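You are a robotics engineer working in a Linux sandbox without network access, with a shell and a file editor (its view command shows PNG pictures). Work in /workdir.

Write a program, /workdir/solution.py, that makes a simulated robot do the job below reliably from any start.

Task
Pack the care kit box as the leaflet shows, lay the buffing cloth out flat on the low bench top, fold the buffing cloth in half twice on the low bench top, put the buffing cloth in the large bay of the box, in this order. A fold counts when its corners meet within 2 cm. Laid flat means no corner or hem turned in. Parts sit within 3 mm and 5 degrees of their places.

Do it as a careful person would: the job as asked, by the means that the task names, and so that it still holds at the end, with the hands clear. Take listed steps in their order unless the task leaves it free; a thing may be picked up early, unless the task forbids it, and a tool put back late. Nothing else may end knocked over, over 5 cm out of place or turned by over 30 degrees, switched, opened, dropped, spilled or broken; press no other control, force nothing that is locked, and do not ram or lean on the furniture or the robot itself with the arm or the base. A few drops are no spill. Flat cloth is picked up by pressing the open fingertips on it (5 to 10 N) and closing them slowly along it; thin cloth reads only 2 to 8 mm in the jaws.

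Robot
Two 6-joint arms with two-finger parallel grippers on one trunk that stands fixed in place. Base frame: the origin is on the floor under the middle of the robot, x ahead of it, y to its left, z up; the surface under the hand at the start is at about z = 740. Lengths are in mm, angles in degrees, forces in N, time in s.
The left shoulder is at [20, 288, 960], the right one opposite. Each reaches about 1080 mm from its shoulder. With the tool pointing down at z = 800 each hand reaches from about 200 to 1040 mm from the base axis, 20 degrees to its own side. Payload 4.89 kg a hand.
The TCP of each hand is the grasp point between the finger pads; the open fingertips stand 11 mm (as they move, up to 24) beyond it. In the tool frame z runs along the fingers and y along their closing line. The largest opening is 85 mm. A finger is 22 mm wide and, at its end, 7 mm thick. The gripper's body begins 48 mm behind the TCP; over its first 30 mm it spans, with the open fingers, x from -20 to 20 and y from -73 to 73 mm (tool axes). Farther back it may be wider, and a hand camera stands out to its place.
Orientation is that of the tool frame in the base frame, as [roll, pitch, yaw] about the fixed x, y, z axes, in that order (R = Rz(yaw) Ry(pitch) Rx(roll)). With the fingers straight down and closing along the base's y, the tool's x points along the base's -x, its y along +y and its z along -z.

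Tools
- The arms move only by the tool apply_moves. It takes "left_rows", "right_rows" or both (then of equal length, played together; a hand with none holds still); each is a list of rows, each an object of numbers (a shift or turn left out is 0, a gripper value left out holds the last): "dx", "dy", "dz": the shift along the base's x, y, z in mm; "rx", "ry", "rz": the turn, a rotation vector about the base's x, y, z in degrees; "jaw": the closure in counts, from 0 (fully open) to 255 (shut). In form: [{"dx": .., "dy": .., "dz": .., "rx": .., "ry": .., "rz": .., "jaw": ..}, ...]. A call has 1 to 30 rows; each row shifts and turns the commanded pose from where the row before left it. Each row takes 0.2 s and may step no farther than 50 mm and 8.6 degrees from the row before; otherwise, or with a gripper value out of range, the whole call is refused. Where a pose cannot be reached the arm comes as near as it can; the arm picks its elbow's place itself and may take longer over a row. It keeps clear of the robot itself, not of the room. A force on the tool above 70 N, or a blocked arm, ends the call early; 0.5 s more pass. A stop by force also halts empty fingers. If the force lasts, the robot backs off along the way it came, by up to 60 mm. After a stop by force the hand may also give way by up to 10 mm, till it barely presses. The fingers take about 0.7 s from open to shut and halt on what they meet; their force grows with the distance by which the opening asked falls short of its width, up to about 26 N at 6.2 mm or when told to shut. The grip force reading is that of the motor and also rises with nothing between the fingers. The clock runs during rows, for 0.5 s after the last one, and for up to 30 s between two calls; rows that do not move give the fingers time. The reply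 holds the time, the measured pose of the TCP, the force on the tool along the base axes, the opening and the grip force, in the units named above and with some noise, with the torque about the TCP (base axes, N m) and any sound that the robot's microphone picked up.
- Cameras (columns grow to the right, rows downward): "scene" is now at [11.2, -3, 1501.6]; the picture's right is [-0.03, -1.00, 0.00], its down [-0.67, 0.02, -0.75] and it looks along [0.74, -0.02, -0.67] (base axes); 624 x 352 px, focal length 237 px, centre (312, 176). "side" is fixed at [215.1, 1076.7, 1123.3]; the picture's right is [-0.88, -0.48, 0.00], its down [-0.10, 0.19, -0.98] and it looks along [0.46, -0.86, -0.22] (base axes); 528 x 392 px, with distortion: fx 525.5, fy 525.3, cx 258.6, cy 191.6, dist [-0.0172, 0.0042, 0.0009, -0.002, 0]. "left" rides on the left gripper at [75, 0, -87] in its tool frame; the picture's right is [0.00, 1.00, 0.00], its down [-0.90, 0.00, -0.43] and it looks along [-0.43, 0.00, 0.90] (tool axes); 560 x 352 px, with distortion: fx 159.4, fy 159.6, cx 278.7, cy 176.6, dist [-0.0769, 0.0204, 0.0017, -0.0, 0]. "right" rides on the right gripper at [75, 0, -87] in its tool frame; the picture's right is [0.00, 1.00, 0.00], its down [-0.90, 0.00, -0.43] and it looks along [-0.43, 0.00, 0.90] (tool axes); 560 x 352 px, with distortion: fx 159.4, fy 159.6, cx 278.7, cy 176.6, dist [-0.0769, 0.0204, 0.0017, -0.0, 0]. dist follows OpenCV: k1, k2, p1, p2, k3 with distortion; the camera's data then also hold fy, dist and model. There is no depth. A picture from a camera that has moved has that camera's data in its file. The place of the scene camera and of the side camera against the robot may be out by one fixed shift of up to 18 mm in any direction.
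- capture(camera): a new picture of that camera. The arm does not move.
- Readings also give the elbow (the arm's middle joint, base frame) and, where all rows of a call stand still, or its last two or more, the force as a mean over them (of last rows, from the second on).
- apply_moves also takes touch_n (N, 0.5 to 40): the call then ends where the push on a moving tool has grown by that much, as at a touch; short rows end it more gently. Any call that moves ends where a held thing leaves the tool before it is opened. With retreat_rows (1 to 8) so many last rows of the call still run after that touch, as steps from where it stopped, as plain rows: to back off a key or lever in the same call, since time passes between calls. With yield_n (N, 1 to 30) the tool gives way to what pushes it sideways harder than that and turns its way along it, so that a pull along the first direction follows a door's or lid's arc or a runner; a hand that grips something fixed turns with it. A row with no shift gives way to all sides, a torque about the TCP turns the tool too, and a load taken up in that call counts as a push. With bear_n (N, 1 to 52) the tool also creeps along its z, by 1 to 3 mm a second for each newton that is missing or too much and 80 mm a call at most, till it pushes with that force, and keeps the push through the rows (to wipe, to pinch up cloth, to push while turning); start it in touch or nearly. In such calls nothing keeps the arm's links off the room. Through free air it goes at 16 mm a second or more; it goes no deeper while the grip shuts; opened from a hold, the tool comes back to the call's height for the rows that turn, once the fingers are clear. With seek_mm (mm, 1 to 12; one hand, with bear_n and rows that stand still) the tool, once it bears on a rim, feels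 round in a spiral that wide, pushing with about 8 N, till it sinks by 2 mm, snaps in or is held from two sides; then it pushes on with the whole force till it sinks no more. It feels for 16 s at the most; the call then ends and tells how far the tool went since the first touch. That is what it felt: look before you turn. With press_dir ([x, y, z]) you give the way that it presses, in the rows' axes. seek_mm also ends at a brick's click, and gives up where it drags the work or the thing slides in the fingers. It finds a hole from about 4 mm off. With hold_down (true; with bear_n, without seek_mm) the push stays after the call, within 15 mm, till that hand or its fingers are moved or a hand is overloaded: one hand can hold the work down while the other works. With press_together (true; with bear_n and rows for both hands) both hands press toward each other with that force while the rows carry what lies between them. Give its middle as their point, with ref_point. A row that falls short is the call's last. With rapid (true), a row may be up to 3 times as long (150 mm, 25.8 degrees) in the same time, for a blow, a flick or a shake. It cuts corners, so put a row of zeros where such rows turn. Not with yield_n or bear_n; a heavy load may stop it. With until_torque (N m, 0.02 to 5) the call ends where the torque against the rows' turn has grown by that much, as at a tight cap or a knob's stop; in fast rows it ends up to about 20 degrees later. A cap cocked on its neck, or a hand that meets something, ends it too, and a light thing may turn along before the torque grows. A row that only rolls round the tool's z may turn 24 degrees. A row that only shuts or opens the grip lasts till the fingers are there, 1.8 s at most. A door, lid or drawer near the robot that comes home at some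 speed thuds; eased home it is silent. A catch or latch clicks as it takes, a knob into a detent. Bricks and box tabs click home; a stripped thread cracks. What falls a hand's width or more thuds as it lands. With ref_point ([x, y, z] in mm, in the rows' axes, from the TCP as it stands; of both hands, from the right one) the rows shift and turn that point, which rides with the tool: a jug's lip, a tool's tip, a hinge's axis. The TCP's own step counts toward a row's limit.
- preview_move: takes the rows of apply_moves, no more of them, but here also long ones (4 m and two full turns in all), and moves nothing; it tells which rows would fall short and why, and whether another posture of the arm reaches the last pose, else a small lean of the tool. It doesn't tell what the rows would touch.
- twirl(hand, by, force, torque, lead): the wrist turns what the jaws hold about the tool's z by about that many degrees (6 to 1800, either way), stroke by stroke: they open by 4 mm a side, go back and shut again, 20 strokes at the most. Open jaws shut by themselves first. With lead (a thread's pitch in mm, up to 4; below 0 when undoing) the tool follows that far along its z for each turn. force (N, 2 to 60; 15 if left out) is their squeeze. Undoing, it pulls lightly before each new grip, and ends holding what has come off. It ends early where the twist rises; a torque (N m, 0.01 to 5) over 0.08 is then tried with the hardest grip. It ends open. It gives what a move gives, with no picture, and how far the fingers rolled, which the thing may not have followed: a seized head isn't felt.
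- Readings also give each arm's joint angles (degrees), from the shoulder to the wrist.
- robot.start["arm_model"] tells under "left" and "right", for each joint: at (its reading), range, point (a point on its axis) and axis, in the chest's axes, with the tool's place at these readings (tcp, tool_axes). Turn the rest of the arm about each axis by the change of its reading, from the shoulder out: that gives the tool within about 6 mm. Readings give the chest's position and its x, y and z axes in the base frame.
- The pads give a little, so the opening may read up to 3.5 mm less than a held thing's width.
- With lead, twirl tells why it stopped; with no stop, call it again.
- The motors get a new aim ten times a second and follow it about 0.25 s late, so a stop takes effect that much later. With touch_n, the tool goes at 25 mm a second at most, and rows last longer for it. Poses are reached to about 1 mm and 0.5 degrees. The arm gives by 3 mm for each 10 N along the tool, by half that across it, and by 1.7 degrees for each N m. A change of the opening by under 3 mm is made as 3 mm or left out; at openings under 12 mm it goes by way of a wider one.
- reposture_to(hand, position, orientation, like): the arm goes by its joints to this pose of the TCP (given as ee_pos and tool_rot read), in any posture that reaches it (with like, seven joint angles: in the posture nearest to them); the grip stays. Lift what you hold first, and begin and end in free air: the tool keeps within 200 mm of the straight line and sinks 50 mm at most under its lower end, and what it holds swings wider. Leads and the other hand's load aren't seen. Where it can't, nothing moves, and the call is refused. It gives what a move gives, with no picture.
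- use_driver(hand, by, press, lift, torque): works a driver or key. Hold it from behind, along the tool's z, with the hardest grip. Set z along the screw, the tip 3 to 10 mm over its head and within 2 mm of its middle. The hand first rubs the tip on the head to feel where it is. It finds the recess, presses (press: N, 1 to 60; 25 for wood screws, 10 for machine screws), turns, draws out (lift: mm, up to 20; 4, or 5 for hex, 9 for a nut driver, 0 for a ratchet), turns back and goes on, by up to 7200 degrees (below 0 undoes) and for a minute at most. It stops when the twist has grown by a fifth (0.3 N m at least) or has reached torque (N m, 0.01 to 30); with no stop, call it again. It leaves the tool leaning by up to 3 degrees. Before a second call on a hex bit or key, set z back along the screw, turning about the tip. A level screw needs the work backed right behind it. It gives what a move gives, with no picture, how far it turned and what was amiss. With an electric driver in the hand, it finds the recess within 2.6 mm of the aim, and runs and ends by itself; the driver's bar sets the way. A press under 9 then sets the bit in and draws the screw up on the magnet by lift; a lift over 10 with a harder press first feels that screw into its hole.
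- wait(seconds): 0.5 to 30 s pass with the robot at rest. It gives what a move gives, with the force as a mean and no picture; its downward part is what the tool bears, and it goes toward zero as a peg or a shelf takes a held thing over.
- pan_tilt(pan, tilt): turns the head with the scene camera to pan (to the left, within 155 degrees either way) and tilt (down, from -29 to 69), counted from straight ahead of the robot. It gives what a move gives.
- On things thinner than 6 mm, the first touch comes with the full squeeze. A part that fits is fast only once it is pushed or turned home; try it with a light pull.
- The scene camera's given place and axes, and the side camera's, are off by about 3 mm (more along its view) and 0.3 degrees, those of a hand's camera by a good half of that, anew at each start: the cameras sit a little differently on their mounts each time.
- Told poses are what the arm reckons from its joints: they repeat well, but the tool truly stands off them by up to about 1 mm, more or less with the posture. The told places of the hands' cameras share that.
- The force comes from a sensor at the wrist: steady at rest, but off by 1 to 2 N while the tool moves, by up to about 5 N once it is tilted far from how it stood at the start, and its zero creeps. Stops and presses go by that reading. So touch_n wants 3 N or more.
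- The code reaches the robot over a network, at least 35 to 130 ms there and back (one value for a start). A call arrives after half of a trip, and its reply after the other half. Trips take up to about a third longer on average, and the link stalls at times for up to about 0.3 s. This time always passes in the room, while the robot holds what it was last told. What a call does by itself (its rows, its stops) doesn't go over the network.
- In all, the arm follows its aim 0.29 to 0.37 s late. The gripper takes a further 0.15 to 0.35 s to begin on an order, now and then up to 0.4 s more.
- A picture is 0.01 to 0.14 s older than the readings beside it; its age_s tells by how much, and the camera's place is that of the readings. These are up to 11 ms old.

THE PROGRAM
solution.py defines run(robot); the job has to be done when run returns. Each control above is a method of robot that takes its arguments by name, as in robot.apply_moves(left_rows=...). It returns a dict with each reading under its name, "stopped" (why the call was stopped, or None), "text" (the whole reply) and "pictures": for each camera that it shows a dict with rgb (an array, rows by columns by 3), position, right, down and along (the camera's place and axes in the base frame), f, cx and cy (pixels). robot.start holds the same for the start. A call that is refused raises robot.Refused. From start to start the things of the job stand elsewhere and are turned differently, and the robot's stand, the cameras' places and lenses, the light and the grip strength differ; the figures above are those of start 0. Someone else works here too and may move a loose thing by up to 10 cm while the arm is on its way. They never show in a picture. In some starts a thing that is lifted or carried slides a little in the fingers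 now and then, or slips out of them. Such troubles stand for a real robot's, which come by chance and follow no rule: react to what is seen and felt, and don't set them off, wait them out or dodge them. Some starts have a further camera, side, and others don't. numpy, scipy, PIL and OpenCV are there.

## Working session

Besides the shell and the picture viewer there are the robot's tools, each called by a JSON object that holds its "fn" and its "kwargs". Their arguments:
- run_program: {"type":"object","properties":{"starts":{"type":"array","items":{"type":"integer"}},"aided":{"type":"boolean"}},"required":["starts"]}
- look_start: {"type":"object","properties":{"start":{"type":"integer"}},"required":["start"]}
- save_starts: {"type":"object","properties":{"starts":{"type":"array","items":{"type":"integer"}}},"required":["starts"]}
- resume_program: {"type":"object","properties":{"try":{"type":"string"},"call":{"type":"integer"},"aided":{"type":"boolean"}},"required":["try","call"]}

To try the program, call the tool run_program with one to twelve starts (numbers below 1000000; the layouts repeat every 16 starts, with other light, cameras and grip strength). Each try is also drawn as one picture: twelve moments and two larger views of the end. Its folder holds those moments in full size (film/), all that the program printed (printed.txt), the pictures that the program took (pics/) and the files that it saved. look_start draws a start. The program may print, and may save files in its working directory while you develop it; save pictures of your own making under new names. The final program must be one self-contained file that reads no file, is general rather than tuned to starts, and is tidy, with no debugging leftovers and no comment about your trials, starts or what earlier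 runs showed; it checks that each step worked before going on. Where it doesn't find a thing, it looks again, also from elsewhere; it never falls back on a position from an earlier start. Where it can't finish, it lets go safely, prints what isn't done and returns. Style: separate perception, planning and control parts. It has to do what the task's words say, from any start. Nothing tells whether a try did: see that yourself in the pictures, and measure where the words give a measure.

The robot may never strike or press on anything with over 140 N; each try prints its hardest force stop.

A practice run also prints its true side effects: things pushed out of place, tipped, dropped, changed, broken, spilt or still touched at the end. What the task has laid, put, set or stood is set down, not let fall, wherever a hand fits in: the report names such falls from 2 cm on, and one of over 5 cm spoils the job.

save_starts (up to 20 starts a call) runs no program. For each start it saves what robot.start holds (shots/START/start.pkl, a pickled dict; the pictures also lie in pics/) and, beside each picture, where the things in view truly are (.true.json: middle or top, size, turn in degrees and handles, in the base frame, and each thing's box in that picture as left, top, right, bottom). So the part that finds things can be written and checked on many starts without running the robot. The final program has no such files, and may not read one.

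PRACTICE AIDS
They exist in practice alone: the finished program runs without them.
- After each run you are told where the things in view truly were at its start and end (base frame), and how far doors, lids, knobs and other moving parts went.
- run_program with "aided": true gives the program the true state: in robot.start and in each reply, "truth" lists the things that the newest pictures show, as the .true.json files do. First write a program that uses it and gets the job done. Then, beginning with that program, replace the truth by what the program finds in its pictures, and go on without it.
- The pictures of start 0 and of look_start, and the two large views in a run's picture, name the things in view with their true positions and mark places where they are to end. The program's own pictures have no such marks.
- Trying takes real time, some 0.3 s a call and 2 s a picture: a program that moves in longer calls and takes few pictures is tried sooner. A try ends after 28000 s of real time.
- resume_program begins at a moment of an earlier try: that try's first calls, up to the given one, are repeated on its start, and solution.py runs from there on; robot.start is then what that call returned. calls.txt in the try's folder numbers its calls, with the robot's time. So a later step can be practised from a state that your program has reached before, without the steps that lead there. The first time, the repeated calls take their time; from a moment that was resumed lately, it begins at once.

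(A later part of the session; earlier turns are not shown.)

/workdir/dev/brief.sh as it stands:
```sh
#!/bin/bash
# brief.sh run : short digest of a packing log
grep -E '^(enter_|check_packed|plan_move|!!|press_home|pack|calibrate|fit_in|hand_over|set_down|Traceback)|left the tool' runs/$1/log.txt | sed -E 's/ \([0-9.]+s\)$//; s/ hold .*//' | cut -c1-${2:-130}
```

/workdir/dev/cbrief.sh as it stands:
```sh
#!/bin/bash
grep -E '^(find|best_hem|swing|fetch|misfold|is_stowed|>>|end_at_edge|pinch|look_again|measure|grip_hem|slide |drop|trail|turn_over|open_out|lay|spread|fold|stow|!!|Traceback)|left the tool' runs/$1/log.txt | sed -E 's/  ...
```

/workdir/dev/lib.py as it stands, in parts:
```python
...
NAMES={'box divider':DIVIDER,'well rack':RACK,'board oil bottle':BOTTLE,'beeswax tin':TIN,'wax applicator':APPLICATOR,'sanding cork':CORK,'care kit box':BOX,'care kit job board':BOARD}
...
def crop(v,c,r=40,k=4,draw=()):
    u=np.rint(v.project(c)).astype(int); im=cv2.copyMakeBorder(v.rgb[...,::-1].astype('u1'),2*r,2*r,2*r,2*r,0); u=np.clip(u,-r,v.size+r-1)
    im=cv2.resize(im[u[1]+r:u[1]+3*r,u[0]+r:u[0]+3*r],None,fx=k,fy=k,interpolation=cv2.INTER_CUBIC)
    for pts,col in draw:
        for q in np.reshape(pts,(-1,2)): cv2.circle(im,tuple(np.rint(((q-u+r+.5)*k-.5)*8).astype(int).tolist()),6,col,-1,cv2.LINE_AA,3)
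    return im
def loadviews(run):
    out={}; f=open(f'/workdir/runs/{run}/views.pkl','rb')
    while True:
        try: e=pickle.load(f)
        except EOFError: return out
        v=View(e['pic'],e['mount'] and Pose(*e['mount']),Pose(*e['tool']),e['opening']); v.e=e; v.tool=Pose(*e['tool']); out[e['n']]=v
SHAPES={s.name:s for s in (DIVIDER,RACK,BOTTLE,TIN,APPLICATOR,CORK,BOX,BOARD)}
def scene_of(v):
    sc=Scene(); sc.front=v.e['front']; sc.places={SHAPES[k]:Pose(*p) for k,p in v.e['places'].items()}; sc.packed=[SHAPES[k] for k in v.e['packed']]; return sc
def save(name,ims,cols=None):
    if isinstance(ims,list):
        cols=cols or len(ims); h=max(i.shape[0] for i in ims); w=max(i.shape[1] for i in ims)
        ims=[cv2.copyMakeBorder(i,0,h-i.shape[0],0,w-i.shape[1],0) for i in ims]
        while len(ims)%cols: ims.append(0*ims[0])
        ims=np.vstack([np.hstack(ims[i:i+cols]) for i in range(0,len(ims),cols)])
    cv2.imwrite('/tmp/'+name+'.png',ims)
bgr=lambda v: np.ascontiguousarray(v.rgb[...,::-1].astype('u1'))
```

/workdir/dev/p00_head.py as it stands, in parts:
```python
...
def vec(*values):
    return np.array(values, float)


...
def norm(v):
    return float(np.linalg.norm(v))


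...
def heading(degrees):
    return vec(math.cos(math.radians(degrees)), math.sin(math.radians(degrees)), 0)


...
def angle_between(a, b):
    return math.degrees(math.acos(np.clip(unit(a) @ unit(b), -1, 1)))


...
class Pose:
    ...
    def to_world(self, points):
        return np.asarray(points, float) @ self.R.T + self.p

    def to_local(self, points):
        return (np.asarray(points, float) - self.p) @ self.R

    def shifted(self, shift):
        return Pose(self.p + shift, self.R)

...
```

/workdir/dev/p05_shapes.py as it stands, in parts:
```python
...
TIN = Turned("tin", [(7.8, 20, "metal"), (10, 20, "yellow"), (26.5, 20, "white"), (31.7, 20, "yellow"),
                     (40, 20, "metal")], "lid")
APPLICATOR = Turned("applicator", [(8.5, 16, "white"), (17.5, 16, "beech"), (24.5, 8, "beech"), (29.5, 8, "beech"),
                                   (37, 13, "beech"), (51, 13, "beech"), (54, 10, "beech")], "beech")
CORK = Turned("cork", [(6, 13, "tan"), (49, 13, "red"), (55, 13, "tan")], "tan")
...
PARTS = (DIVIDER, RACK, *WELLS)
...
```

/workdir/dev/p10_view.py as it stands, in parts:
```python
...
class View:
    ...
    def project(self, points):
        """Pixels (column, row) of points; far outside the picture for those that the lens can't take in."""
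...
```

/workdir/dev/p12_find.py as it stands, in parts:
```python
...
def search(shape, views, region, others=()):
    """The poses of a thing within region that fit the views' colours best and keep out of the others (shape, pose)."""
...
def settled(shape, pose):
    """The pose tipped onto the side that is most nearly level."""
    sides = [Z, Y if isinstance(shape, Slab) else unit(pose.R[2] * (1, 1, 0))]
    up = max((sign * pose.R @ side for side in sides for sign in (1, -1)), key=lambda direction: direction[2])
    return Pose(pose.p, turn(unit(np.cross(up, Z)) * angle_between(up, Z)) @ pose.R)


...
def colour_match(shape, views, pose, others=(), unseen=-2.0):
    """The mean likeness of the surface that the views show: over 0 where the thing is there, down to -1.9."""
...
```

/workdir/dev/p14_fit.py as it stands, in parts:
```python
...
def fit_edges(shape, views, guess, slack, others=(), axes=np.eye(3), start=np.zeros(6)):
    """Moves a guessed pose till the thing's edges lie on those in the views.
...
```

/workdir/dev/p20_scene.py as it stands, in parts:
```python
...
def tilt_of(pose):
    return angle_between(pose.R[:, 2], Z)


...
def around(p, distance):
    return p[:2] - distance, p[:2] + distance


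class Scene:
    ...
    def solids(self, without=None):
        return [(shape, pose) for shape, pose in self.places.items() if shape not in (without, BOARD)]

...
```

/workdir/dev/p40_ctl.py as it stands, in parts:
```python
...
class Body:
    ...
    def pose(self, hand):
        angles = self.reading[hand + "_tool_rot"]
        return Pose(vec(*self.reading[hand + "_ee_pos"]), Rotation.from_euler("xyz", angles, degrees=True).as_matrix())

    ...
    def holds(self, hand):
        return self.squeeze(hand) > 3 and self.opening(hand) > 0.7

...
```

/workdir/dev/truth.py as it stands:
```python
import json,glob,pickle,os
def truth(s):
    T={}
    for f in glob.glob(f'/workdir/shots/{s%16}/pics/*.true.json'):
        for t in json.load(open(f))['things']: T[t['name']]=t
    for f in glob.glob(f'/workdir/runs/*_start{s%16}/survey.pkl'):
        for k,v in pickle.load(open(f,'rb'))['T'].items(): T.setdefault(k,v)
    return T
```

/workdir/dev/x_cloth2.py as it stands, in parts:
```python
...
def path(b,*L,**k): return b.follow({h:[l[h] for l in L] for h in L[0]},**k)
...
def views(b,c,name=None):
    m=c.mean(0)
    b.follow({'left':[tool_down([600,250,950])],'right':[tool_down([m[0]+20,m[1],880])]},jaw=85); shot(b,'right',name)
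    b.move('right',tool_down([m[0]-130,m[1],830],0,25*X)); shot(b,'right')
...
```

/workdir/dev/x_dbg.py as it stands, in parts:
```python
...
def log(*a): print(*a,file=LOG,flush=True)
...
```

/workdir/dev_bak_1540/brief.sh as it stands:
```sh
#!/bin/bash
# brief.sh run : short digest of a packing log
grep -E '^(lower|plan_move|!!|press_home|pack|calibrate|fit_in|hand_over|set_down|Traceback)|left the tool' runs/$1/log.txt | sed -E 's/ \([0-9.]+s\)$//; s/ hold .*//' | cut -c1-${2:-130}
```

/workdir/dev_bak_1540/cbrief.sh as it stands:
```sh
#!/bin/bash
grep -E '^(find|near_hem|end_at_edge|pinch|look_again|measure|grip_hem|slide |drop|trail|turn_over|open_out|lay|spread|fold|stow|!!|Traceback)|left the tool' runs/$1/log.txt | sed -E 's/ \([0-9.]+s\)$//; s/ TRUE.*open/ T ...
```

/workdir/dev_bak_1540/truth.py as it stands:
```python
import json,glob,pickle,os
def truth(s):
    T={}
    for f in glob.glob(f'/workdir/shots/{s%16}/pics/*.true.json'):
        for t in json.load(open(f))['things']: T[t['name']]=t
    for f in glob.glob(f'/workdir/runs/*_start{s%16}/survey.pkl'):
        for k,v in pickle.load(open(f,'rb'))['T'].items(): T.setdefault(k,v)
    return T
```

```bash
cd /workdir; cat > /tmp/a.py <<'EOF'
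exec(open('/workdir/dev/lib.py').read())
import re
TN={'divider':'box divider','rack':'well rack','bottle':'board oil bottle','tin':'beeswax tin','applicator':'wax applicator','cork':'sanding cork'}
out=[]
for d in sorted(glob.glob('/workdir/runs/0[2-9]*_start*')):
    r=os.path.basename(d)
    if not os.path.exists(d+'/views.pkl') or 'check_hold' not in open(d+'/log.txt').read(): continue
    E={}; f=open(d+'/views.pkl','rb')
    while True:
        try: e=pickle.load(f)
        except EOFError: break
        E[e['n']]=e
    part=kind=None; lastview=None; seq=[]; 
    for l in open(d+'/log.txt'):
        w=l.split()
        if l.startswith('plan_move'): part,kind=w[1],w[2]
        elif l.startswith('   view'): lastview=int(w[1])
        elif l.startswith('take '):
            v=[float(x) for x in re.findall(r'-?\d+\.\d+',l)]; take=v[:6]; first=True; prev=v[:6]
        elif l.startswith('check_hold') and kind=='fit' and lastview in E:
            v=[float(x) for x in re.findall(r'-?\d+\.\d+',l)]; e=E[lastview]; t=e['truth'].get(TN[part])
            if not t or 'tool' not in e: continue
            T=Pose(*e['tool']); loc=T.to_local(t['centre']); tt=angle_between(T.R[:,2],-Z)
            out.append(dict(run=r,n=lastview,part=part,take=take,prev=prev,est=v[:6],loc=loc,tilt=t['tilt'],tt=tt,first=first,e=e)); first=False; prev=v[:6]
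pickle.dump(out,open('/tmp/holds.pkl','wb')); print(len(out))
for o in out:
    dx,dz=o['loc'][0]-o['take'][0],o['loc'][2]-o['take'][2]; ti=min(o['tilt'],180-o['tilt'])
    jump=abs(o['est'][4]-o['prev'][4])>1.5 or abs(o['est'][2]-o['prev'][2])>1
    if (o['first'] and (abs(dx)>2 or abs(dz)>2.2 or abs(ti-o['tt'])>1.6)) or jump: print(o['run'],o['n'],o['part'],'true dx %.1f dz %.1f tilt %d tooltilt %.0f'%(dx,dz,ti,o['tt']),'| est dx %.1f dz %.1f rot %.1f'%(o['est'][0]-o['take'][0],o['est'][2]-o['take'][2],o['est'][4]-o['take'][4]),'JUMP' if jump else '', 'first' if o['first'] else '')
print(sum(o['first'] for o in out))
EOF
python3 /tmp/a.py
```

```text
755
030_start13 115 rack true dx -1.4 dz 1.7 tilt 0 tooltilt 0 | est dx -1.4 dz 2.0 rot -0.5 JUMP first
030_start2 274 bottle true dx -0.5 dz 0.1 tilt 0 tooltilt 0 | est dx -0.1 dz -1.0 rot -1.6 JUMP 
030_start2 325 bottle true dx -0.2 dz 4.4 tilt 1 tooltilt 1 | est dx 2.4 dz -1.5 rot -4.2 JUMP 
030_start2 352 bottle true dx -0.1 dz 4.5 tilt 1 tooltilt 4 | est dx 1.7 dz -1.7 rot -5.7 JUMP 
030_start2 440 bottle true dx 0.1 dz 4.2 tilt 2 tooltilt 6 | est dx 2.0 dz -1.3 rot -10.9 JUMP 
030_start3 233 bottle true dx -0.0 dz 0.1 tilt 1 tooltilt 1 | est dx 0.2 dz -1.3 rot -1.3 JUMP 
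030_start9 75 divider true dx 1.7 dz 3.9 tilt 1 tooltilt 0 | est dx -0.1 dz 0.0 rot -0.0  first
030_start9 247 bottle true dx 0.2 dz 0.7 tilt 1 tooltilt 1 | est dx 1.6 dz -1.0 rot -1.5 JUMP 
031_start0 58 divider true dx -1.1 dz -0.6 tilt 2 tooltilt 0 | est dx -1.4 dz 0.0 rot 0.0  first
031_start0 156 bottle true dx -0.4 dz 1.2 tilt 1 tooltilt 12 | est dx -0.3 dz 0.0 rot -0.0  first
031_start13 77 divider true dx -1.6 dz 4.3 tilt 0 tooltilt 0 | est dx -0.8 dz 0.0 rot -0.0  first
031_start2 472 applicator true dx -1.0 dz 2.4 tilt 1 tooltilt 0 | est dx -0.5 dz 0.0 rot -0.0  first
031_start4 541 cork true dx -0.5 dz 4.9 tilt 0 tooltilt 0 | est dx 1.9 dz 0.0 rot 0.0  first
031_start5 139 rack true dx 1.4 dz 4.2 tilt 0 tooltilt 0 | est dx 1.3 dz 4.1 rot 0.0 JUMP first
042_start10 184 applicator true dx -1.0 dz 3.1 tilt 2 tooltilt 0 | est dx 0.2 dz 0.0 rot 0.0  first
042_start6 103 rack true dx 0.4 dz 6.5 tilt 0 tooltilt 0 | est dx 0.1 dz 6.7 rot -0.7 JUMP first
042_start6 211 tin true dx -0.2 dz -1.5 tilt 1 tooltilt 0 | est dx 1.5 dz -2.1 rot 4.3 JUMP 
042_start6 281 cork true dx -0.7 dz 0.1 tilt 1 tooltilt 12 | est dx -1.2 dz 0.0 rot -0.0  first
042_start7 59 divider true dx -2.4 dz 0.2 tilt 1 tooltilt 0 | est dx -0.9 dz 0.0 rot 0.0  first
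042_start7 107 divider true dx -1.2 dz 4.4 tilt 1 tooltilt 1 | est dx -0.7 dz 0.0 rot 0.0  first
042_start7 158 divider true dx -1.0 dz 2.7 tilt 0 tooltilt 0 | est dx -0.3 dz 0.0 rot 0.0  first
042_start7 268 divider true dx -2.8 dz 0.9 tilt 0 tooltilt 1 | est dx -0.0 dz -0.0 rot 0.0  first
042_start7 371 divider true dx -2.9 dz 1.5 tilt 1 tooltilt 1 | est dx -1.7 dz 0.0 rot 0.0  first
042_start7 424 divider true dx -1.5 dz 4.0 tilt 0 tooltilt 0 | est dx -1.0 dz 0.0 rot 0.0  first
042_start7 479 divider true dx -2.5 dz 0.8 tilt 0 tooltilt 0 | est dx -1.2 dz -0.0 rot 0.0  first
042_start7 482 divider true dx -2.4 dz 0.9 tilt 0 tooltilt 0 | est dx -1.3 dz -1.0 rot -2.6 JUMP 
042_start7 730 divider true dx -2.3 dz -0.8 tilt 0 tooltilt 0 | est dx -0.3 dz 0.0 rot 0.0  first
042_start7 883 divider true dx -2.2 dz 0.6 tilt 0 tooltilt 1 | est dx -0.8 dz 0.0 rot 0.0  first
042_start7 1018 divider true dx -1.4 dz 3.8 tilt 0 tooltilt 0 | est dx 0.2 dz 0.7 rot -2.1 JUMP 
044_start11 191 tin true dx 1.3 dz -0.1 tilt 0 tooltilt 0 | est dx 2.3 dz -1.9 rot 4.2 JUMP first
044_start11 239 applicator true dx 1.5 dz 1.4 tilt 0 tooltilt 0 | est dx 2.6 dz 3.2 rot 6.5 JUMP 
044_start7 59 divider true dx -0.9 dz 5.8 tilt 0 tooltilt 0 | est dx -0.2 dz 0.0 rot -0.0  first
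044_start7 172 bottle true dx 0.2 dz 3.2 tilt 1 tooltilt 1 | est dx 0.1 dz 0.0 rot -0.1  first
044_start8 70 divider true dx 1.2 dz 0.5 tilt 2 tooltilt 0 | est dx 0.8 dz 0.0 rot 0.0  first
120
```

```bash
cd /workdir; sed -n 1,218p dev/p12_find.py; grep -n -B6 "take FAILED" runs/044_start8/log.txt | head -8 | cut -c1-120
```

```text
# ======================================================================================
# Perception: finding a rigid thing by its colours
# ======================================================================================
PALETTE = {     # tones (see View.tones) from shaded to fully lit; the spreads of redness and blueness about them
    "amber": (((-1.1, 0.3, -0.45), (-0.7, 0.38, -0.65), (-0.45, 0.28, -0.7), (-0.25, 0.19, -0.45)), (0.06, 0.15)),
    "green": (((-1.15, -0.2, -0.42), (-0.75, -0.22, -0.3), (-0.35, -0.2, -0.15)), (0.17, 0.13)),
    "white": (((-0.6, 0.0, -0.03), (-0.1, -0.02, -0.01), (0.15, -0.03, 0.01)), (0.035, 0.045)),
    "black": (((-1.9, 0.05, -0.02), (-1.2, -0.04, 0.08), (-0.75, -0.07, 0.09)), (0.05, 0.06)),
    "yellow": (((-0.75, 0.05, -0.27), (-0.3, 0.05, -0.34), (0.0, 0.0, -0.18)), (0.04, 0.13)),
    "metal": (((-1.1, -0.04, 0.01), (-0.4, -0.01, 0.01), (-0.1, -0.03, 0.03)), (0.04, 0.05)),
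    "lid": (((-0.45, -0.04, 0.06), (-0.15, -0.06, 0.075), (0.2, -0.055, 0.035)), (0.02, 0.025)),
    "beech": (((-1.15, 0.44, -0.3), (-0.5, 0.34, -0.25), (-0.2, 0.21, -0.18)), (0.05, 0.05)),
    "tan": (((-0.75, 0.22, -0.18), (-0.4, 0.18, -0.23), (0.0, 0.07, -0.19)), (0.045, 0.05)),
    "red": (((-1.5, 0.68, -0.12), (-0.9, 0.62, -0.09), (-0.55, 0.6, -0.1)), (0.08, 0.05)),
    "cherry": (((-1.6, 0.47, -0.33), (-0.95, 0.41, -0.29), (-0.3, 0.25, -0.21), (-0.05, 0.15, -0.18)), (0.04, 0.04)),
    "walnut": (((-1.6, 0.26, -0.12), (-0.75, 0.2, -0.09), (-0.3, 0.14, -0.06)), (0.04, 0.035)),
    "well": (((-2.1, 0.26, -0.09), (-1.3, 0.17, -0.05), (-0.8, 0.11, -0.02)), (0.06, 0.05)),
}


def likeness(view, colour):
    """For each pixel, how much likelier its tone is for this colour than for the picture at large (logarithm)."""
    if "commonness" not in view.cache:
        cell, low = vec(0.15, 0.025, 0.025), vec(-2.6, -1.0, -1.2)
        index = np.clip(((view.tones - low) / cell).astype(int), 0, (22, 79, 63))
        counts = np.zeros((23, 80, 64))
        np.add.at(counts, tuple(index[view.clear].T), 1 / view.clear.sum() / cell.prod())
        view.cache["commonness"] = ndimage.gaussian_filter(counts, 1.0)[tuple(np.moveaxis(index, -1, 0))] + 0.15
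    if colour not in view.cache:
        curve, spread = map(np.array, PALETTE[colour])
        nearest = np.stack([np.interp(view.tones[..., 0], curve[:, 0], column) for column in curve.T], axis=-1)
        misfit = (((view.tones - nearest) / vec(0.13, *spread)) ** 2).sum(axis=-1)
        density = (1 + misfit / 8) ** -5.5 / (5.6 * spread.prod() * (np.ptp(curve[:, 0]) + 0.3))
        ratio = np.log(0.15 + np.minimum(density / view.cache["commonness"], 12))
        burnt_out = (view.rgb.min(axis=-1) > 243) & (curve[-1, 0] > 0.1)
        view.cache[colour] = np.where(view.clear & ~burnt_out, ratio, 0).astype(np.float32)
    return view.cache[colour]


def colour_scores(shape, views, positions, rotations, samples):
    """How well the views bear out each of these poses."""
    picked = np.random.default_rng(0).permutation(len(shape.skin))[:samples]
    points = positions[:, None] + shape.skin[picked] @ rotations.transpose(0, 2, 1)
    normals = shape.normals[picked] @ rotations.transpose(0, 2, 1)
    scores = np.zeros(len(positions))
    for view in views:
        sight = view.camera.p - points
        facing = np.maximum((sight * normals).sum(axis=-1) / np.linalg.norm(sight, axis=-1), 0)
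        pixels = view.project(points)
        for colour in set(shape.colours[picked]):
            of_it = shape.colours[picked] == colour
            scores += (facing[:, of_it] * view.lookup(likeness(view, colour), pixels[:, of_it])).sum(axis=1)
    return scores / len(picked)


def lowest_z(shape, positions, rotations):
    """The height of the lowest point, for one pose or many."""
    up = np.abs(rotations[..., 2, :])
    if isinstance(shape, Slab):
        return positions[..., 2] - up @ shape.half
    return positions[..., 2] - up[..., 2] * shape.height / 2 - np.hypot(up[..., 0], up[..., 1]) * shape.radius


def resting_ways(shape):
    """Rotations in which a thing may rest, roughly."""
    if isinstance(shape, Turned):
        return np.array([np.eye(3), turn(180 * X)] + [turn(yaw * Z) @ turn(90 * X) for yaw in range(0, 360, 24)])
    return np.array([turn(yaw * Z) @ turn(roll * X) for roll in (0, 90) for yaw in range(0, 360 if shape.wells else 180, 6)])


def likely_spots(shape, views, region, count):
    """The spots on the bench, within region, near which the views agree on all of the thing's colours."""
    grid, total = bench_grid(region, 5), 0
    for colour, share in zip(*np.unique(shape.colours, return_counts=True)):
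        levels = []
        for height in np.arange(8, shape.height + 18, 9):
            pixels = [view.project(grid + height * Z) for view in views]
            levels.append(sum(view.lookup(likeness(view, colour), p) for view, p in zip(views, pixels)))
        near = ndimage.maximum_filter(np.max(levels, axis=0), max(round(min(shape.size[0], shape.height) / 8), 1))
        total = total + math.sqrt(share) * ndimage.gaussian_filter(near, 1.0)
    peaks = total >= ndimage.rank_filter(total, -10, size=7)
    return grid[peaks][np.argsort(-total[peaks])[:count]]


def climb(shape, positions, rotations, judge):
    """Improves each pose by random trials in ever smaller steps; these are long along a long thing."""
    random, trials, count = np.random.default_rng(1), 40, len(positions)
    lever = np.maximum(np.roll(shape.size, 1), np.roll(shape.size, 2)) / 2
    stretch = vec(max(shape.size[0] / shape.height, 1), 1, 1)
    for step in (7, 6, 5, 5, 4, 3, 2.2, 1.6, 1.1, 0.8, 0.5):
        change = random.normal(size=(count, trials, 6)) * step * (random.random((count, trials, 6)) < 0.5)
        change[:, 0] = 0
        turns = Rotation.from_rotvec((change[..., 3:] / lever).reshape(-1, 3)).as_matrix().reshape(count, trials, 3, 3)
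        moved, turned = positions[:, None] + change[..., :3] * stretch @ rotations.transpose(0, 2, 1), rotations[:, None] @ turns
        scores = judge(moved.reshape(-1, 3), turned.reshape(-1, 3, 3), 250).reshape(count, trials)
        best = np.arange(count), scores.argmax(axis=1)
        positions, rotations = moved[best], turned[best]
    return positions, rotations


def leaders(positions, rotations, scores, count):
    """The numbers of the best poses that differ from one another."""
    scores, picked = scores.copy(), []
    while len(picked) < count and np.isfinite(scores.max()):
        picked.append(scores.argmax())
        apart = np.linalg.norm(positions - positions[picked[-1]], axis=1)
        scores[(np.einsum("kij,ij->k", rotations, rotations[picked[-1]]) > 2.5) & (apart < 15)] = -np.inf
        scores[apart < 30] -= 0.02 * abs(np.nanmax(scores))
    return picked


def search(shape, views, region, others=()):
    """The poses of a thing within region that fit the views' colours best and keep out of the others (shape, pose)."""
    def judge(positions, rotations, samples):
        gap = lowest_z(shape, positions, rotations) - BENCH_Z
        penalty = 0.02 * (np.maximum(-2 - gap, 0) + np.maximum(gap - 16, 0))
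        for other, pose in others:
            penalty += 0.05 * np.maximum(shape.size.min() / 3 - other.distance(pose.to_local(positions)), 0)
        return colour_scores(shape, views, positions, rotations, samples) - len(views) * penalty

    spots, ways = likely_spots(shape, views, region, 250), resting_ways(shape)
    rest = 6 - lowest_z(shape, np.zeros(3), ways)
    positions = (spots[:, None] + rest[:, None] * Z).reshape(-1, 3)
    rotations = np.tile(ways, (len(spots), 1, 1))
    scores = np.concatenate([judge(positions[i:i + 3000], rotations[i:i + 3000], 70) for i in range(0, len(positions), 3000)])
    first = leaders(positions, rotations, scores, 12)
    positions, rotations = climb(shape, positions[first], rotations[first], judge)
    scores = judge(positions, rotations, 1500)
    return [Pose(positions[i], rotations[i]) for i in leaders(positions, rotations, scores, 4) if scores[i] >= scores.max() - 0.3 * abs(scores.max())]


def settled(shape, pose):
    """The pose tipped onto the side that is most nearly level."""
    sides = [Z, Y if isinstance(shape, Slab) else unit(pose.R[2] * (1, 1, 0))]
    up = max((sign * pose.R @ side for side in sides for sign in (1, -1)), key=lambda direction: direction[2])
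    return Pose(pose.p, turn(unit(np.cross(up, Z)) * angle_between(up, Z)) @ pose.R)


def unhidden(view, points, solids):
    """Which points none of the solids (shape, pose) hides from the camera. The points lie on the first of them."""
    sight = view.camera.p - points
    sight /= np.linalg.norm(sight, axis=-1, keepdims=True)
    along = points[:, None] + sight[:, None] * np.r_[1.5, 3, np.arange(6, 130, 5)][:, None]
    free = np.ones(len(points), bool)
    for number, (shape, pose) in enumerate(solids):
        free &= shape.distance(pose.to_local(along)).min(axis=1) > (2.0 if number else -0.25)
    return free


def colour_match(shape, views, pose, others=(), unseen=-2.0):
    """The mean likeness of the surface that the views show: over 0 where the thing is there, down to -1.9."""
    picked = np.random.default_rng(0).permutation(len(shape.skin))[:800]
    points, normals, colours = pose.to_world(shape.skin[picked]), shape.normals[picked] @ pose.R.T, shape.colours[picked]
    total, shown = 0.0, 0.0
    for view in views:
        sight = view.camera.p - points
        facing = np.maximum((sight * normals).sum(axis=1) / np.linalg.norm(sight, axis=1), 0)
        facing *= view.sees(points) & unhidden(view, points, [(shape, pose), *others])
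        shown += facing.sum()
        for colour in set(colours):
            total += facing[colours == colour] @ view.lookup(likeness(view, colour), view.project(points[colours == colour]))
    return float(total / shown) if shown > 0.06 * len(picked) else unseen


def find_dark_rectangle(views, size, z, region):
    """The level pose of a rectangle of this size, at height z within region, that is darker inside than outside."""
    step, (low, high) = 2.0, np.array(region, float)
    middle, radius = (low + high) / 2, norm(high - low) / 2 + norm(size) / 2
    grid = bench_grid((middle - radius, middle + radius), step, z)
    slopes, counts = np.zeros((2, *grid.shape[:2]), np.float32), 1e-3
    for view in views:
        seen = ndimage.binary_erosion(view.sees(grid), iterations=3)
        light = ndimage.gaussian_filter(view.sample(view.tones[..., 0] + view.tones[..., 2], view.project(grid)), 0.8)
        slopes += np.tanh(np.array(np.gradient(light)) / 0.06) * seen
        counts = counts + seen
    slopes /= counts
    best, centre, cells = (-np.inf, None), (np.array(grid.shape[:2]) - 1) / 2, np.rint(vec(*size) / step).astype(int)
    for yaw in np.arange(0, 180, 1.5):
        R = turn(yaw * Z)
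        warp, sides = cv2.getRotationMatrix2D(tuple(centre), -yaw, 1), []
        for axis in (0, 1):
            slope = cv2.warpAffine(np.tensordot(R[:2, axis], slopes, 1).astype(np.float32), warp, grid.shape[:2])
            line = ndimage.uniform_filter1d(slope, cells[1 - axis], axis=1 - axis)
            sides += [sign * np.roll(line, -sign * (cells[axis] // 2), axis) for sign in (1, -1)]
        score = np.sqrt(np.clip(sides, 0, None) + 0.02).sum(axis=0)
        for cell in np.argwhere(score >= max(score.max(), best[0])):
            p = at_height(middle + R[:2, :2] @ (cell - centre) * step, z)
            if (p[:2] > low).all() and (p[:2] < high).all():
                best = (score.max(), Pose(p, R))
    return best[1]


def slot_darkness(views, box):
    """How much darker than the rim beside them the box's slots are, if it lies this way round."""
    points = box.to_world([[(side * (BOX.bay[0] / 2 + 1.5), SLOTS_Y + along, BOX.half[2]) for along in (-11, -2, 2, 11)] for side in (1, -1)])
    drops = [light @ (1, -1, -1, 1) for view in views
             for light, seen in zip(view.sample(view.tones[..., 0], view.project(points)), view.sees(points)) if seen.all()]
    return float(np.mean(drops)) / 2 if drops else 0.0


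def benchness(view):
    """For each pixel: 1 where it has the bench top's colour, falling to 0 where it hasn't."""
    light, red, blue = np.moveaxis(view.tones, -1, 0)
    return np.exp(-(np.minimum(light + 0.15, 0) / 0.45) ** 2 - (red / 0.16) ** 2 - (blue / 0.2) ** 2).astype(np.float32)


def find_front_edge(views):
    """The x of the bench's front edge, from views that look down on it from over the bench; None if they don't show it."""
    eye = np.mean([view.camera.p for view in views], axis=0)
    grid, rises, counts = bench_grid(((400, eye[1] - 220), (eye[0], eye[1] + 120)), 0.5)[:, ::16], 0, 0
    for view in views:
        seen = ndimage.binary_erosion(view.sees(grid), np.ones((25, 1)))
        rises = rises + (seen * ndimage.gaussian_filter1d(view.sample(benchness(view), view.project(grid)), 6, axis=0, order=1)).sum(axis=1)
        counts = counts + seen.sum(axis=1)
    steps = 15 * rises / (counts + 10)
    return float(grid[steps.argmax(), 0, 0]) if steps.max() > 0.5 else None
235-refit_part tin [153, 155] col 0.93 sup 0.92/109 [837.1 -649.7 759.7] yaw 82.11 tilt 90.1 TRUE [837 -649 759] y172 t9
236-locate  (15.4s)
237-plan_move tin set tool [836.3 -655.1 768.4] z[0.05 0.37 -0.93] x[-0.13 -0.92 -0.38] open 60 hold [8.7 0.0 5.5] goal 
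238-   . 156 311.4 r[834.9 -666.4 900.2] o61.2/0 F[1.6 0.6 -0.7]  
239-   . 157 312.8 r[834.9 -666.5 830.5] o60.7/0 F[1.5 0.4 -0.1]  
240-   view 158 right [819 -768 881]
241:!! take FAILED the tin or a neighbour has moved
--
```

```bash
cd /workdir; cat > /tmp/a.py <<'EOF'
exec(open('/workdir/dev/lib.py').read())
V=loadviews('044_start8'); ims=[]
v=V[158]; sc=scene_of(v)
for p in PARTS:
    if p in sc.places: print(p.name,sc.places[p].p.round(1),round(colour_match(p,[v],sc.places[p],sc.solids(without=p),unseen=1.0),2),[round(colour_match(p,[V[n]],sc.places[p],sc.solids(without=p),unseen=9),2) for n in (153,155)])
print(v.white,V[155].white)
for n in (155,158):
    w=V[n]; im=bgr(w)
    for p in (TIN,CORK,APPLICATOR):
        for q in w.project(sc.places[p].to_world(p.rings[:,1])): cv2.circle(im,tuple(np.rint(q).astype(int).tolist()),0,(0,0,255),-1)
    ims.append(im)
save('o',ims,2)
EOF
python3 /tmp/a.py
```

```text
divider [703.2  89.3 758.9] 1.0 [9, 9]
rack [672.2  89.3 764. ] 1.0 [9, 9]
bottle [672.3  20.8 813. ] 1.0 [9, 9]
tin [ 837.1 -649.7  759.7] -0.32 [1.08, 0.77]
applicator [ 936.9 -519.7  777. ] 1.0 [1.66, 1.64]
cork [ 924.8 -614.3  775.8] 0.84 [1.61, 1.17]
[211. 192. 184.] [212. 193. 186.]
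```

View /tmp/o.png

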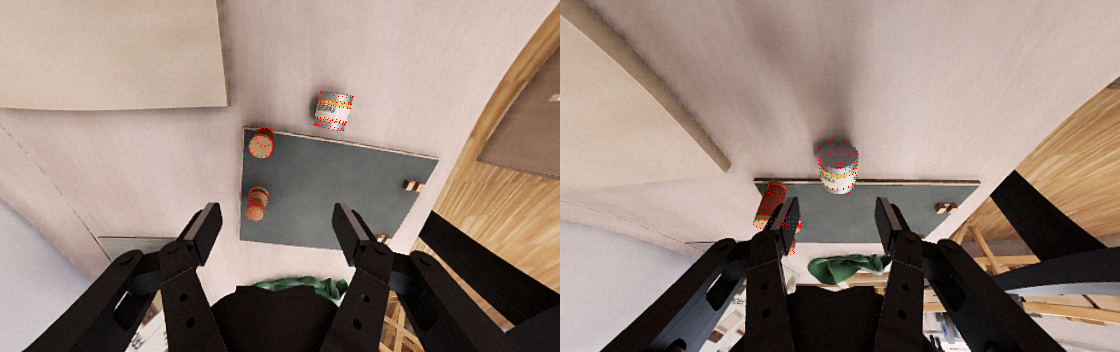

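```bash
cd /workdir; cat > /tmp/a.py <<'EOF'
exec(open('/workdir/dev/lib.py').read())
V=loadviews('044_start11'); ims=[]
for n in (191,239,252,259,261,273):
    v=V[n]; t=v.e['truth']['beeswax tin' if n<200 else 'wax applicator']; ims.append(crop(v,vec(*t['centre']),45,4))
save('o',ims,3)
EOF
python3 /tmp/a.py
```

```text
(no output)
```

View /tmp/o.png

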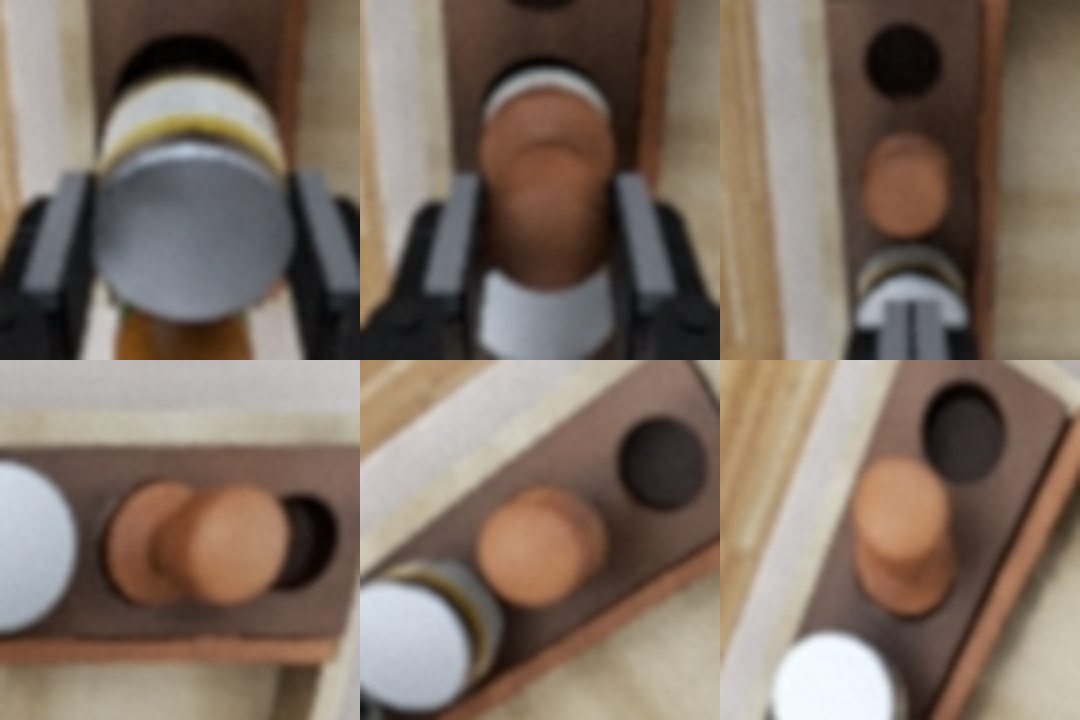

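```bash
cd /workdir; cat > /tmp/a.py <<'EOF'
exec(open('/workdir/dev/lib.py').read())
V=loadviews('044_start11'); views=[V[259],V[261]]; sc=scene_of(V[259]); part=APPLICATOR; others=sc.solids(without=part)
seat=sc.seat(part); print(seat.p, V[259].e['truth']['wax applicator'])
G=search(part,views,around(seat.p,130),others)+[seat]
for g in G:
    for f in (fit_edges,best_fit):
      for level in (0,1):
        tip=.5 if level else 6
        fit=f(part,views,settled(part,g) if level else g,(3,3,3,tip,tip,6),others); print(g.p.round(1),round(tilt_of(g)),f.__name__,level,fit.pose.p.round(1),'tilt %.1f sup %.2f/%d col %.2f'%(tilt_of(fit.pose),fit.support,fit.count,colour_match(part,views,fit.pose,others)))
# has_gone support
import re
H=[]
for d in sorted(glob.glob('/workdir/runs/04[24]_start*')+glob.glob('/workdir/runs/031_start*')):
    L=open(d+'/log.txt').read().split('\n'); W=None
    for i,l in enumerate(L):
        if l.startswith('plan_move'):
            n=next((int(x.split()[1]) for x in L[i:i+5] if x.startswith('   view')),None)
            if n is None: continue
            W=W or loadviews(os.path.basename(d)); v=W[n]; sc=scene_of(v); me=SHAPES[l.split()[1]]
            for p in PARTS:
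                if p in sc.places and me in sc.places and norm(sc.places[p].p-sc.places[me].p)<120:
                    t=[t for k,t in v.e['truth'].items() if NAMES.get(k) is p][0]; off=norm(sc.places[p].p-vec(*t['centre']))
                    for shift in (0,1):
                        P=sc.places[p].shifted(shift*heading(37*i)*60); o=sc.solids(without=p)
                        c=colour_match(p,[v],P,o,unseen=9)
                        if c<9:
                            f=fit_edges(p,[v],P,(2,2,2,2,2,2),o); H.append((os.path.basename(d),n,p.name,shift,off,c,f.support,f.count))
pickle.dump(H,open('/tmp/gone.pkl','wb'))
pres=[h for h in H if not h[3] and h[4]<6]; gone=[h for h in H if h[3] or h[4]>20]
print(len(pres),len(gone)); print('present, low colour',sorted({(h[0],h[2],round(h[5],1),round(h[6],1),h[7]) for h in pres if h[5]<0.2}))
print('gone: colour<-0.2 share',np.mean([h[5]<-0.2 for h in gone]),'support pct',np.percentile([h[6] for h in gone if h[5]<-0.2],(50,90,97,100)), 'present support',np.percentile([h[6] for h in pres],(1,5,10,50)))
EOF
timeout 550 python3 /tmp/a.py
```

```text
[670.8554984  108.0732542  794.79563103] {'name': 'wax applicator', 'centre': [670.0, 112.0, 797.0], 'size': [32.0, 32.0, 54.0], 'yaw': 168.0, 'tilt': 11, 'foot_top_z': [767.0, 827.0]}
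[548.2 231.7 776.4] 171 fit_edges 0 [548.2 231.7 776.4] tilt 171.1 sup 0.00/0 col -2.00
[548.2 231.7 776.4] 171 fit_edges 1 [548.2 231.7 776.4] tilt 180.0 sup 0.00/0 col -2.00
[548.2 231.7 776.4] 171 best_fit 0 [548.2 231.7 776.4] tilt 171.1 sup 0.00/0 col -2.00
[548.2 231.7 776.4] 171 best_fit 1 [548.2 231.7 776.4] tilt 180.0 sup 0.00/0 col -2.00
[553.4 230.6 762. ] 90 fit_edges 0 [553.4 230.6 762. ] tilt 90.0 sup 0.00/0 col -2.00
[553.4 230.6 762. ] 90 fit_edges 1 [553.4 230.6 762. ] tilt 90.0 sup 0.00/0 col -2.00
[553.4 230.6 762. ] 90 best_fit 0 [553.4 230.6 762. ] tilt 90.0 sup 0.00/0 col -2.00
[553.4 230.6 762. ] 90 best_fit 1 [553.4 230.6 762. ] tilt 90.0 sup 0.00/0 col -2.00
[547.7 234.7 770.9] 78 fit_edges 0 [547.7 234.7 770.9] tilt 77.8 sup 0.00/0 col -2.00
[547.7 234.7 770.9] 78 fit_edges 1 [547.7 234.7 770.9] tilt 90.0 sup 0.00/0 col -2.00
[547.7 234.7 770.9] 78 best_fit 0 [547.7 234.7 770.9] tilt 77.8 sup 0.00/0 col -2.00
[547.7 234.7 770.9] 78 best_fit 1 [547.7 234.7 770.9] tilt 90.0 sup 0.00/0 col -2.00
[546.5 226.  773. ] 11 fit_edges 0 [546.5 226.  773. ] tilt 10.9 sup 0.00/0 col -2.00
[546.5 226.  773. ] 11 fit_edges 1 [546.5 226.  773. ] tilt 0.0 sup 0.00/0 col -2.00
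[546.5 226.  773. ] 11 best_fit 0 [546.5 226.  773. ] tilt 10.9 sup 0.00/0 col -2.00
[546.5 226.  773. ] 11 best_fit 1 [546.5 226.  773. ] tilt 0.0 sup 0.00/0 col -2.00
[670.9 108.1 794.8] 0 fit_edges 0 [670.1 110.4 793. ] tilt 5.3 sup 0.40/16 col 2.09
[670.9 108.1 794.8] 0 fit_edges 1 [671.5 108.6 792.1] tilt 0.0 sup 0.32/11 col 2.22
[670.9 108.1 794.8] 0 best_fit 0 [670.8 113.3 795.4] tilt 1.3 sup 0.54/25 col 2.11
[670.9 108.1 794.8] 0 best_fit 1 [670.8 113.5 795.4] tilt 0.3 sup 0.53/24 col 2.07
224 226
present, low colour [('031_start2', 'rack', 0.1, 1.0, 130), ('042_start7', 'rack', 0.2, 1.0, 147), ('044_start8', 'tin', -0.6, 0.8, 66), ('044_start8', 'tin', -0.5, 0.8, 66), ('044_start8', 'tin', -0.5, 0.8, 69), ('044_start8', 'tin', -0.4, 0.7, 62), ('044_start8', 'tin', -0.3, 0.7, 62), ('044_start8', 'tin', -0.3, 0.7, 63), ('044_start8', 'tin', -0.3, 0.7, 64), ('044_start8', 'tin', -0.3, 0.7, 65), ('044_start8', 'tin', -0.3, 0.8, 67), ('044_start8', 'tin', -0.3, 0.8, 68), ('044_start8', 'tin', -0.2, 0.7, 61), ('044_start8', 'tin', -0.2, 0.7, 62), ('044_start8', 'tin', -0.2, 0.7, 63), ('044_start8', 'tin', -0.2, 0.8, 69)]
gone: colour<-0.2 share 0.9247787610619469 support pct [0.08433735 0.26845144 0.42927419 0.86111111] present support [0.57378378 0.67718147 0.70454545 0.86206897]
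```

```bash
cd /workdir; cat > /tmp/a.py <<'EOF'
import glob,os,re,collections
C=collections.Counter()
for d in sorted(glob.glob('/workdir/runs/031_start*')+glob.glob('/workdir/runs/04[24]_start*')):
    L=open(d+'/log.txt').read().split('\n'); row=[]
    for i,l in enumerate(L):
        if l.startswith('enter_well'):
            j=i-1
            while L[j].startswith('   .'): j-=1
            c=[x for x in L[j+1:i]]; c=c[next(k for k,x in enumerate(c) if "'touch_n': 3" in x):]
            kind='seek' if any('seek_mm' in x for x in c) else 'jig' if any("'touch_n': 4" in x for x in c) else 'direct'
            w=l.split(); row.append(w[1][:3]+':'+kind+('' if w[2]=='True' else '-FAIL')); C[w[1],kind,w[2]]+=1
        if l.startswith('press_home') and 'False' in l: row.append('PRESSFAIL '+l.split()[1])
    print(os.path.basename(d),' '.join(row))
EOF
python3 /tmp/a.py; dev/brief.sh 044_start7 | grep -v -E "^(fit_in True|press_home.*True)" | cut -c1-100;  dev/brief.sh 044_start12 | grep -E "^(pack|!!)"
```

```text
031_start0 PRESSFAIL rack
031_start1 
031_start13 
031_start2 
031_start3 
031_start4 
031_start5 
031_start9 
042_start10 bot:jig tin:direct app:direct cor:jig
042_start11 
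042_start6 bot:direct tin:seek app:direct cor:jig
042_start7 
044_start11 bot:direct tin:seek app:seek PRESSFAIL applicator
044_start12 bot:direct tin:direct app:direct cor:direct
044_start7 bot:direct tin:direct app:direct cor:direct tin:direct
044_start8 bot:jig
calibrate left True [2.0 0.4 -1.6][-0.28 0.01 0.02] front 610.25
calibrate right True [-1.7 -0.0 2.5][-0.01 0.10 -0.34] front 608.75
plan_move divider fit tool [645.1 -457.7 780.8] z[0.00 0.00 -1.00] x[-0.19 -0.98 -0.00] open 28
enter_box divider False off [-0.34 0.32 18.75]
enter_box divider False off [-0.64 -0.39 18.65]
enter_box divider False off [0.58 0.71 18.63]
fit_in False
set_down 
plan_move divider fit tool [747.7 -90.9 772.6] z[-0.00 0.00 -1.00] x[-1.00 0.00 0.00] open 28
enter_box divider True off [0.39 -1.19 -0.14]
pack divider DONE t=222
plan_move rack fit tool [745.6 -519.4 791.1] z[0.00 0.00 -1.00] x[-0.18 0.98 -0.00] open 72
enter_box rack True off [0.02 -0.09 5.61]
pack rack DONE t=276
plan_move bottle fit tool [832.6 -578.2 812.6] z[-0.01 -0.00 -1.00] x[-1.00 -0.00 0.01] open 56
enter_well bottle True off [0.20 -0.53 3.25]
pack bottle DONE t=314
plan_move tin fit tool [827.7 -447.7 796.5] z[0.00 0.00 -1.00] x[-1.00 0.00 -0.00] open 60
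enter_well tin True off [0.17 0.48 -0.50]
pack tin DONE t=356
plan_move applicator set tool [911.5 -353.2 769.6] z[0.06 -0.48 -0.87] x[-0.11 0.87 -0.49] open 46
set_down 
plan_move applicator fit tool [667.8 -108.4 802.6] z[0.00 0.00 -1.00] x[-1.00 0.00 -0.00] open 46
enter_well applicator True off [0.03 0.04 1.73]
pack applicator DONE t=426
plan_move cork fit tool [940.2 -535.4 806.0] z[-0.00 -0.00 -1.00] x[-1.00 -0.00 0.00] open 46
enter_well cork True off [0.40 0.43 0.51]
pack cork DONE t=476
check_packed 5
plan_move tin fit tool [668.5 73.8 815.9] z[0.00 0.00 -1.00] x[-0.64 -0.77 -0.00] open 60
enter_well tin True off [0.20 0.22 -0.66]
pack tin DONE t=522
check_packed 6
pack_box t=530
!! pinch FAILED the cloth is not in the fingers
!! open_out FAILED the cloth is not in the fingers
!! end_at_edge FAILED the cloth's hem is not at the edge
!! turn_over FAILED the cloth's hem is not at the edge
Traceback (most recent call last):
Traceback (most recent call last):
pack divider DONE t=193
!! fit_in FAILED a hand was stopped on its way
pack rack DONE t=312
pack bottle DONE t=354
pack tin DONE t=398
pack applicator DONE t=445
!! fit_in FAILED a hand was stopped on its way
pack cork DONE t=539
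pack_box t=548
pack_box t=1007
```

```bash
cd /workdir; dev/cbrief.sh 044_start7 170
```

```text
drop 
find open 0.17 uneven 102.8 [888 -140] 85 f0.5 | [700 -188] 126 f0.9 | [946 -207] -13 f1.1 | [677 -241] -164 f1.5 T 0.19
best_hem None
pinch right [888 -140] 85 f0.5 yaw -95 lean 0 o1.9/37 T 0.19
trail right yaw -270
!! pinch FAILED the cloth is not in the fingers
!! open_out FAILED the cloth is not in the fingers
drop 
find open 0.31 uneven 98.0 [781 23] 67 f0.5 | [720 -5] 147 f1.4 | [675 -268] -163 f1.4 | [745 -297] -68 f2.3 T 0.32
best_hem L [720 -5] 147 f1.4 R [696 -245] -96 f9.0
pinch right [781 23] 67 f0.5 yaw -113 lean 0 o1.9/37 T 0.30
trail right yaw -270
pinch left [815 -80] -48 f9.0 yaw -48 lean 0 o2.2/36 T 0.36
lay apart 225
open_out t=706
find open 0.92 uneven 45.4 [640 -168] -143 f0.3 | [690 120] 125 f0.3 | [919 -219] -52 f1.3 T 0.90
best_hem L [690 120] 125 f0.3 R [640 -168] -143 f0.3
slide 
end_at_edge exp [588 91] 135 f0.0 seen [587 89] 135 f0.0 T 0.94
end_at_edge exp [588 -201] -135 f0.0 seen [586 -199] -135 f0.0 T 0.94
grip_hem y72 o1.9/36 y-182 o1.9/36
>> gripped GAPS [250 261 286 290 352 412] T 0.94
lay apart 253
>> landed GAPS [256 265 270 289 365 398] T 0.93
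>> released GAPS [270 283 291 294 386 418] T 0.97
>> patted GAPS [270 283 291 294 386 418] T 0.97
turn_over t=762
find open 1.00 uneven 15.9 [925 -198] -46 f0.3 | [923 91] 47 f0.4 | [633 -210] -128 f0.4 | [636 66] 144 f2.3 T 0.97
best_hem L [636 66] 144 f2.3 R [633 -210] -128 f0.4
slide 
end_at_edge exp [588 83] 135 f0.0 seen [583 76] 135 f0.0 T 0.97
end_at_edge exp [588 -193] -135 f0.0 seen [585 -190] -135 f0.0 T 0.97
grip_hem y38 o1.5/37 y-173 o1.5/37
>> gripped GAPS [272 284 290 292 389 415] T 0.98
lay apart 211
>> landed GAPS [254 267 270 293 366 399] T 0.92
>> released GAPS [270 277 293 295 384 417] T 0.98
>> patted GAPS [267 279 293 296 383 418] T 0.99
turn_over t=816
find open 1.01 uneven 13.4 [630 115] 134 f0.3 | [632 -178] -133 f0.3 | [924 -178] -47 f0.3 | [921 91] 32 f2.1 T 0.99
best_hem L [630 115] 134 f0.3 R [632 -178] -133 f0.3
slide 
end_at_edge exp [588 91] 135 f0.0 seen [587 90] 135 f0.0 T 0.98
end_at_edge exp [588 -201] -135 f0.0 seen [585 -200] -135 f0.0 T 0.98
grip_hem y73 o1.9/37 y-183 o1.9/36
>> gripped GAPS [267 277 292 293 381 416] T 0.98
lay apart 257
>> landed GAPS [262 268 279 294 379 401] T 0.93
>> released GAPS [279 289 292 297 399 419] T 0.98
>> patted GAPS [279 290 292 297 399 419] T 0.98
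turn_over t=870
find open 1.01 uneven 13.2 [631 -206] -132 f0.4 | [925 -199] -45 f0.4 | [923 93] 47 f0.4 | [629 73] 145 f1.3 T 0.98
best_hem L [629 73] 145 f1.3 R [631 -206] -132 f0.4
slide 
!! end_at_edge FAILED the cloth's hem is not at the edge
!! turn_over FAILED the cloth's hem is not at the edge
drop 
find open 0.99 uneven 14.5 [882 -193] -47 f0.3 | [888 99] 46 f0.5 | [593 -192] -134 f0.7 | [590 80] 149 f1.3 T 0.99
best_hem L [590 80] 149 f1.3 R [593 -192] -134 f0.7
slide 
end_at_edge exp [588 81] 135 f0.0 seen [585 81] 135 f0.0 T 0.98
end_at_edge exp [588 -191] -135 f0.0 seen [585 -190] -135 f0.0 T 0.98
grip_hem y47 o1.9/37 y-155 o1.5/37
>> gripped GAPS [266 275 293 295 380 417] T 0.98
lay apart 202
>> landed GAPS [252 267 270 293 366 398] T 0.92
>> released GAPS [269 280 293 295 386 417] T 0.99
>> patted GAPS [279 288 293 295 400 417] T 0.99
turn_over t=957
find open 1.01 uneven 7.3 [631 -190] -135 f0.2 | [631 103] 133 f0.4 | [926 -191] -45 f0.4 | [926 97] 42 f1.0 T 0.99
best_hem L [631 103] 133 f0.4 R [631 -190] -135 f0.2
spread FLAT t=966
slide 
end_at_edge exp [588 91] 135 f0.0 seen [587 89] 135 f0.0 T 0.98
end_at_edge exp [588 -201] -135 f0.0 seen [587 -199] -135 f0.0 T 0.98
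grip_hem y72 o1.5/36 y-182 o1.5/37
>> gripped GAPS [279 286 293 293 398 416] T 0.98
look_again left exp [877 89] 45 f0.0 seen [883 67] 28 f1.6 T 0.50
look_again right exp [877 -199] -45 f0.0 seen [881 -201] -44 f0.2 T 0.50
>> landed GAPS [22 46 280 285 288 290] T 0.50
>> released GAPS [1 10 284 285 289 290] T 0.50
>> patted GAPS [3 10 285 288 290 293] T 0.50
fold_over t=1008
find close
misfold 1 5.4 GAPS [3 10 285 288 290 293] T 0.50
measure [817.8 -63.5 744.5] yaw -0.75 tilt 0.0 size [142.9 292.8]
slide 
end_at_edge exp [588 16] 135 f0.0 seen [591 22] 135 f0.0 T 0.52
end_at_edge exp [588 -126] -135 f0.0 seen [587 -126] -135 f0.0 T 0.52
grip_hem y5 o1.9/37 y-109 o2.2/37
>> gripped GAPS [2 13 281 283 288 290] T 0.51
look_again left exp [881 22] 45 f0.0 seen [889 13] 37 f0.5 T 0.27
look_again right exp [877 -126] -45 f0.0 seen [882 -121] -36 f0.8 T 0.27
>> landed GAPS [2 11 28 30 33 35] T 0.26
>> released GAPS [3 4 6 11 11 12] T 0.26
>> patted GAPS [2 4 6 11 11 12] T 0.26
fold_over t=1060
find close
misfold 2 6.7 GAPS [2 4 6 11 11 12] T 0.26
measure [814.2 -49.5 744.5] yaw -3.39 tilt 0.0 size [145.1 147.4]
slide 
end_at_edge exp [584 74] 135 f0.0 seen [587 81] 135 f0.0 T 0.26
end_at_edge exp [584 -74] -135 f0.0 seen [581 -75] -135 f0.0 T 0.26
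grip_hem y3 o3.0/36
>> gripped GAPS [3 4 6 10 10 11] T 0.26
>> released GAPS [7 9 9 29 31 36] T 0.27
Traceback (most recent call last):
Traceback (most recent call last):
```

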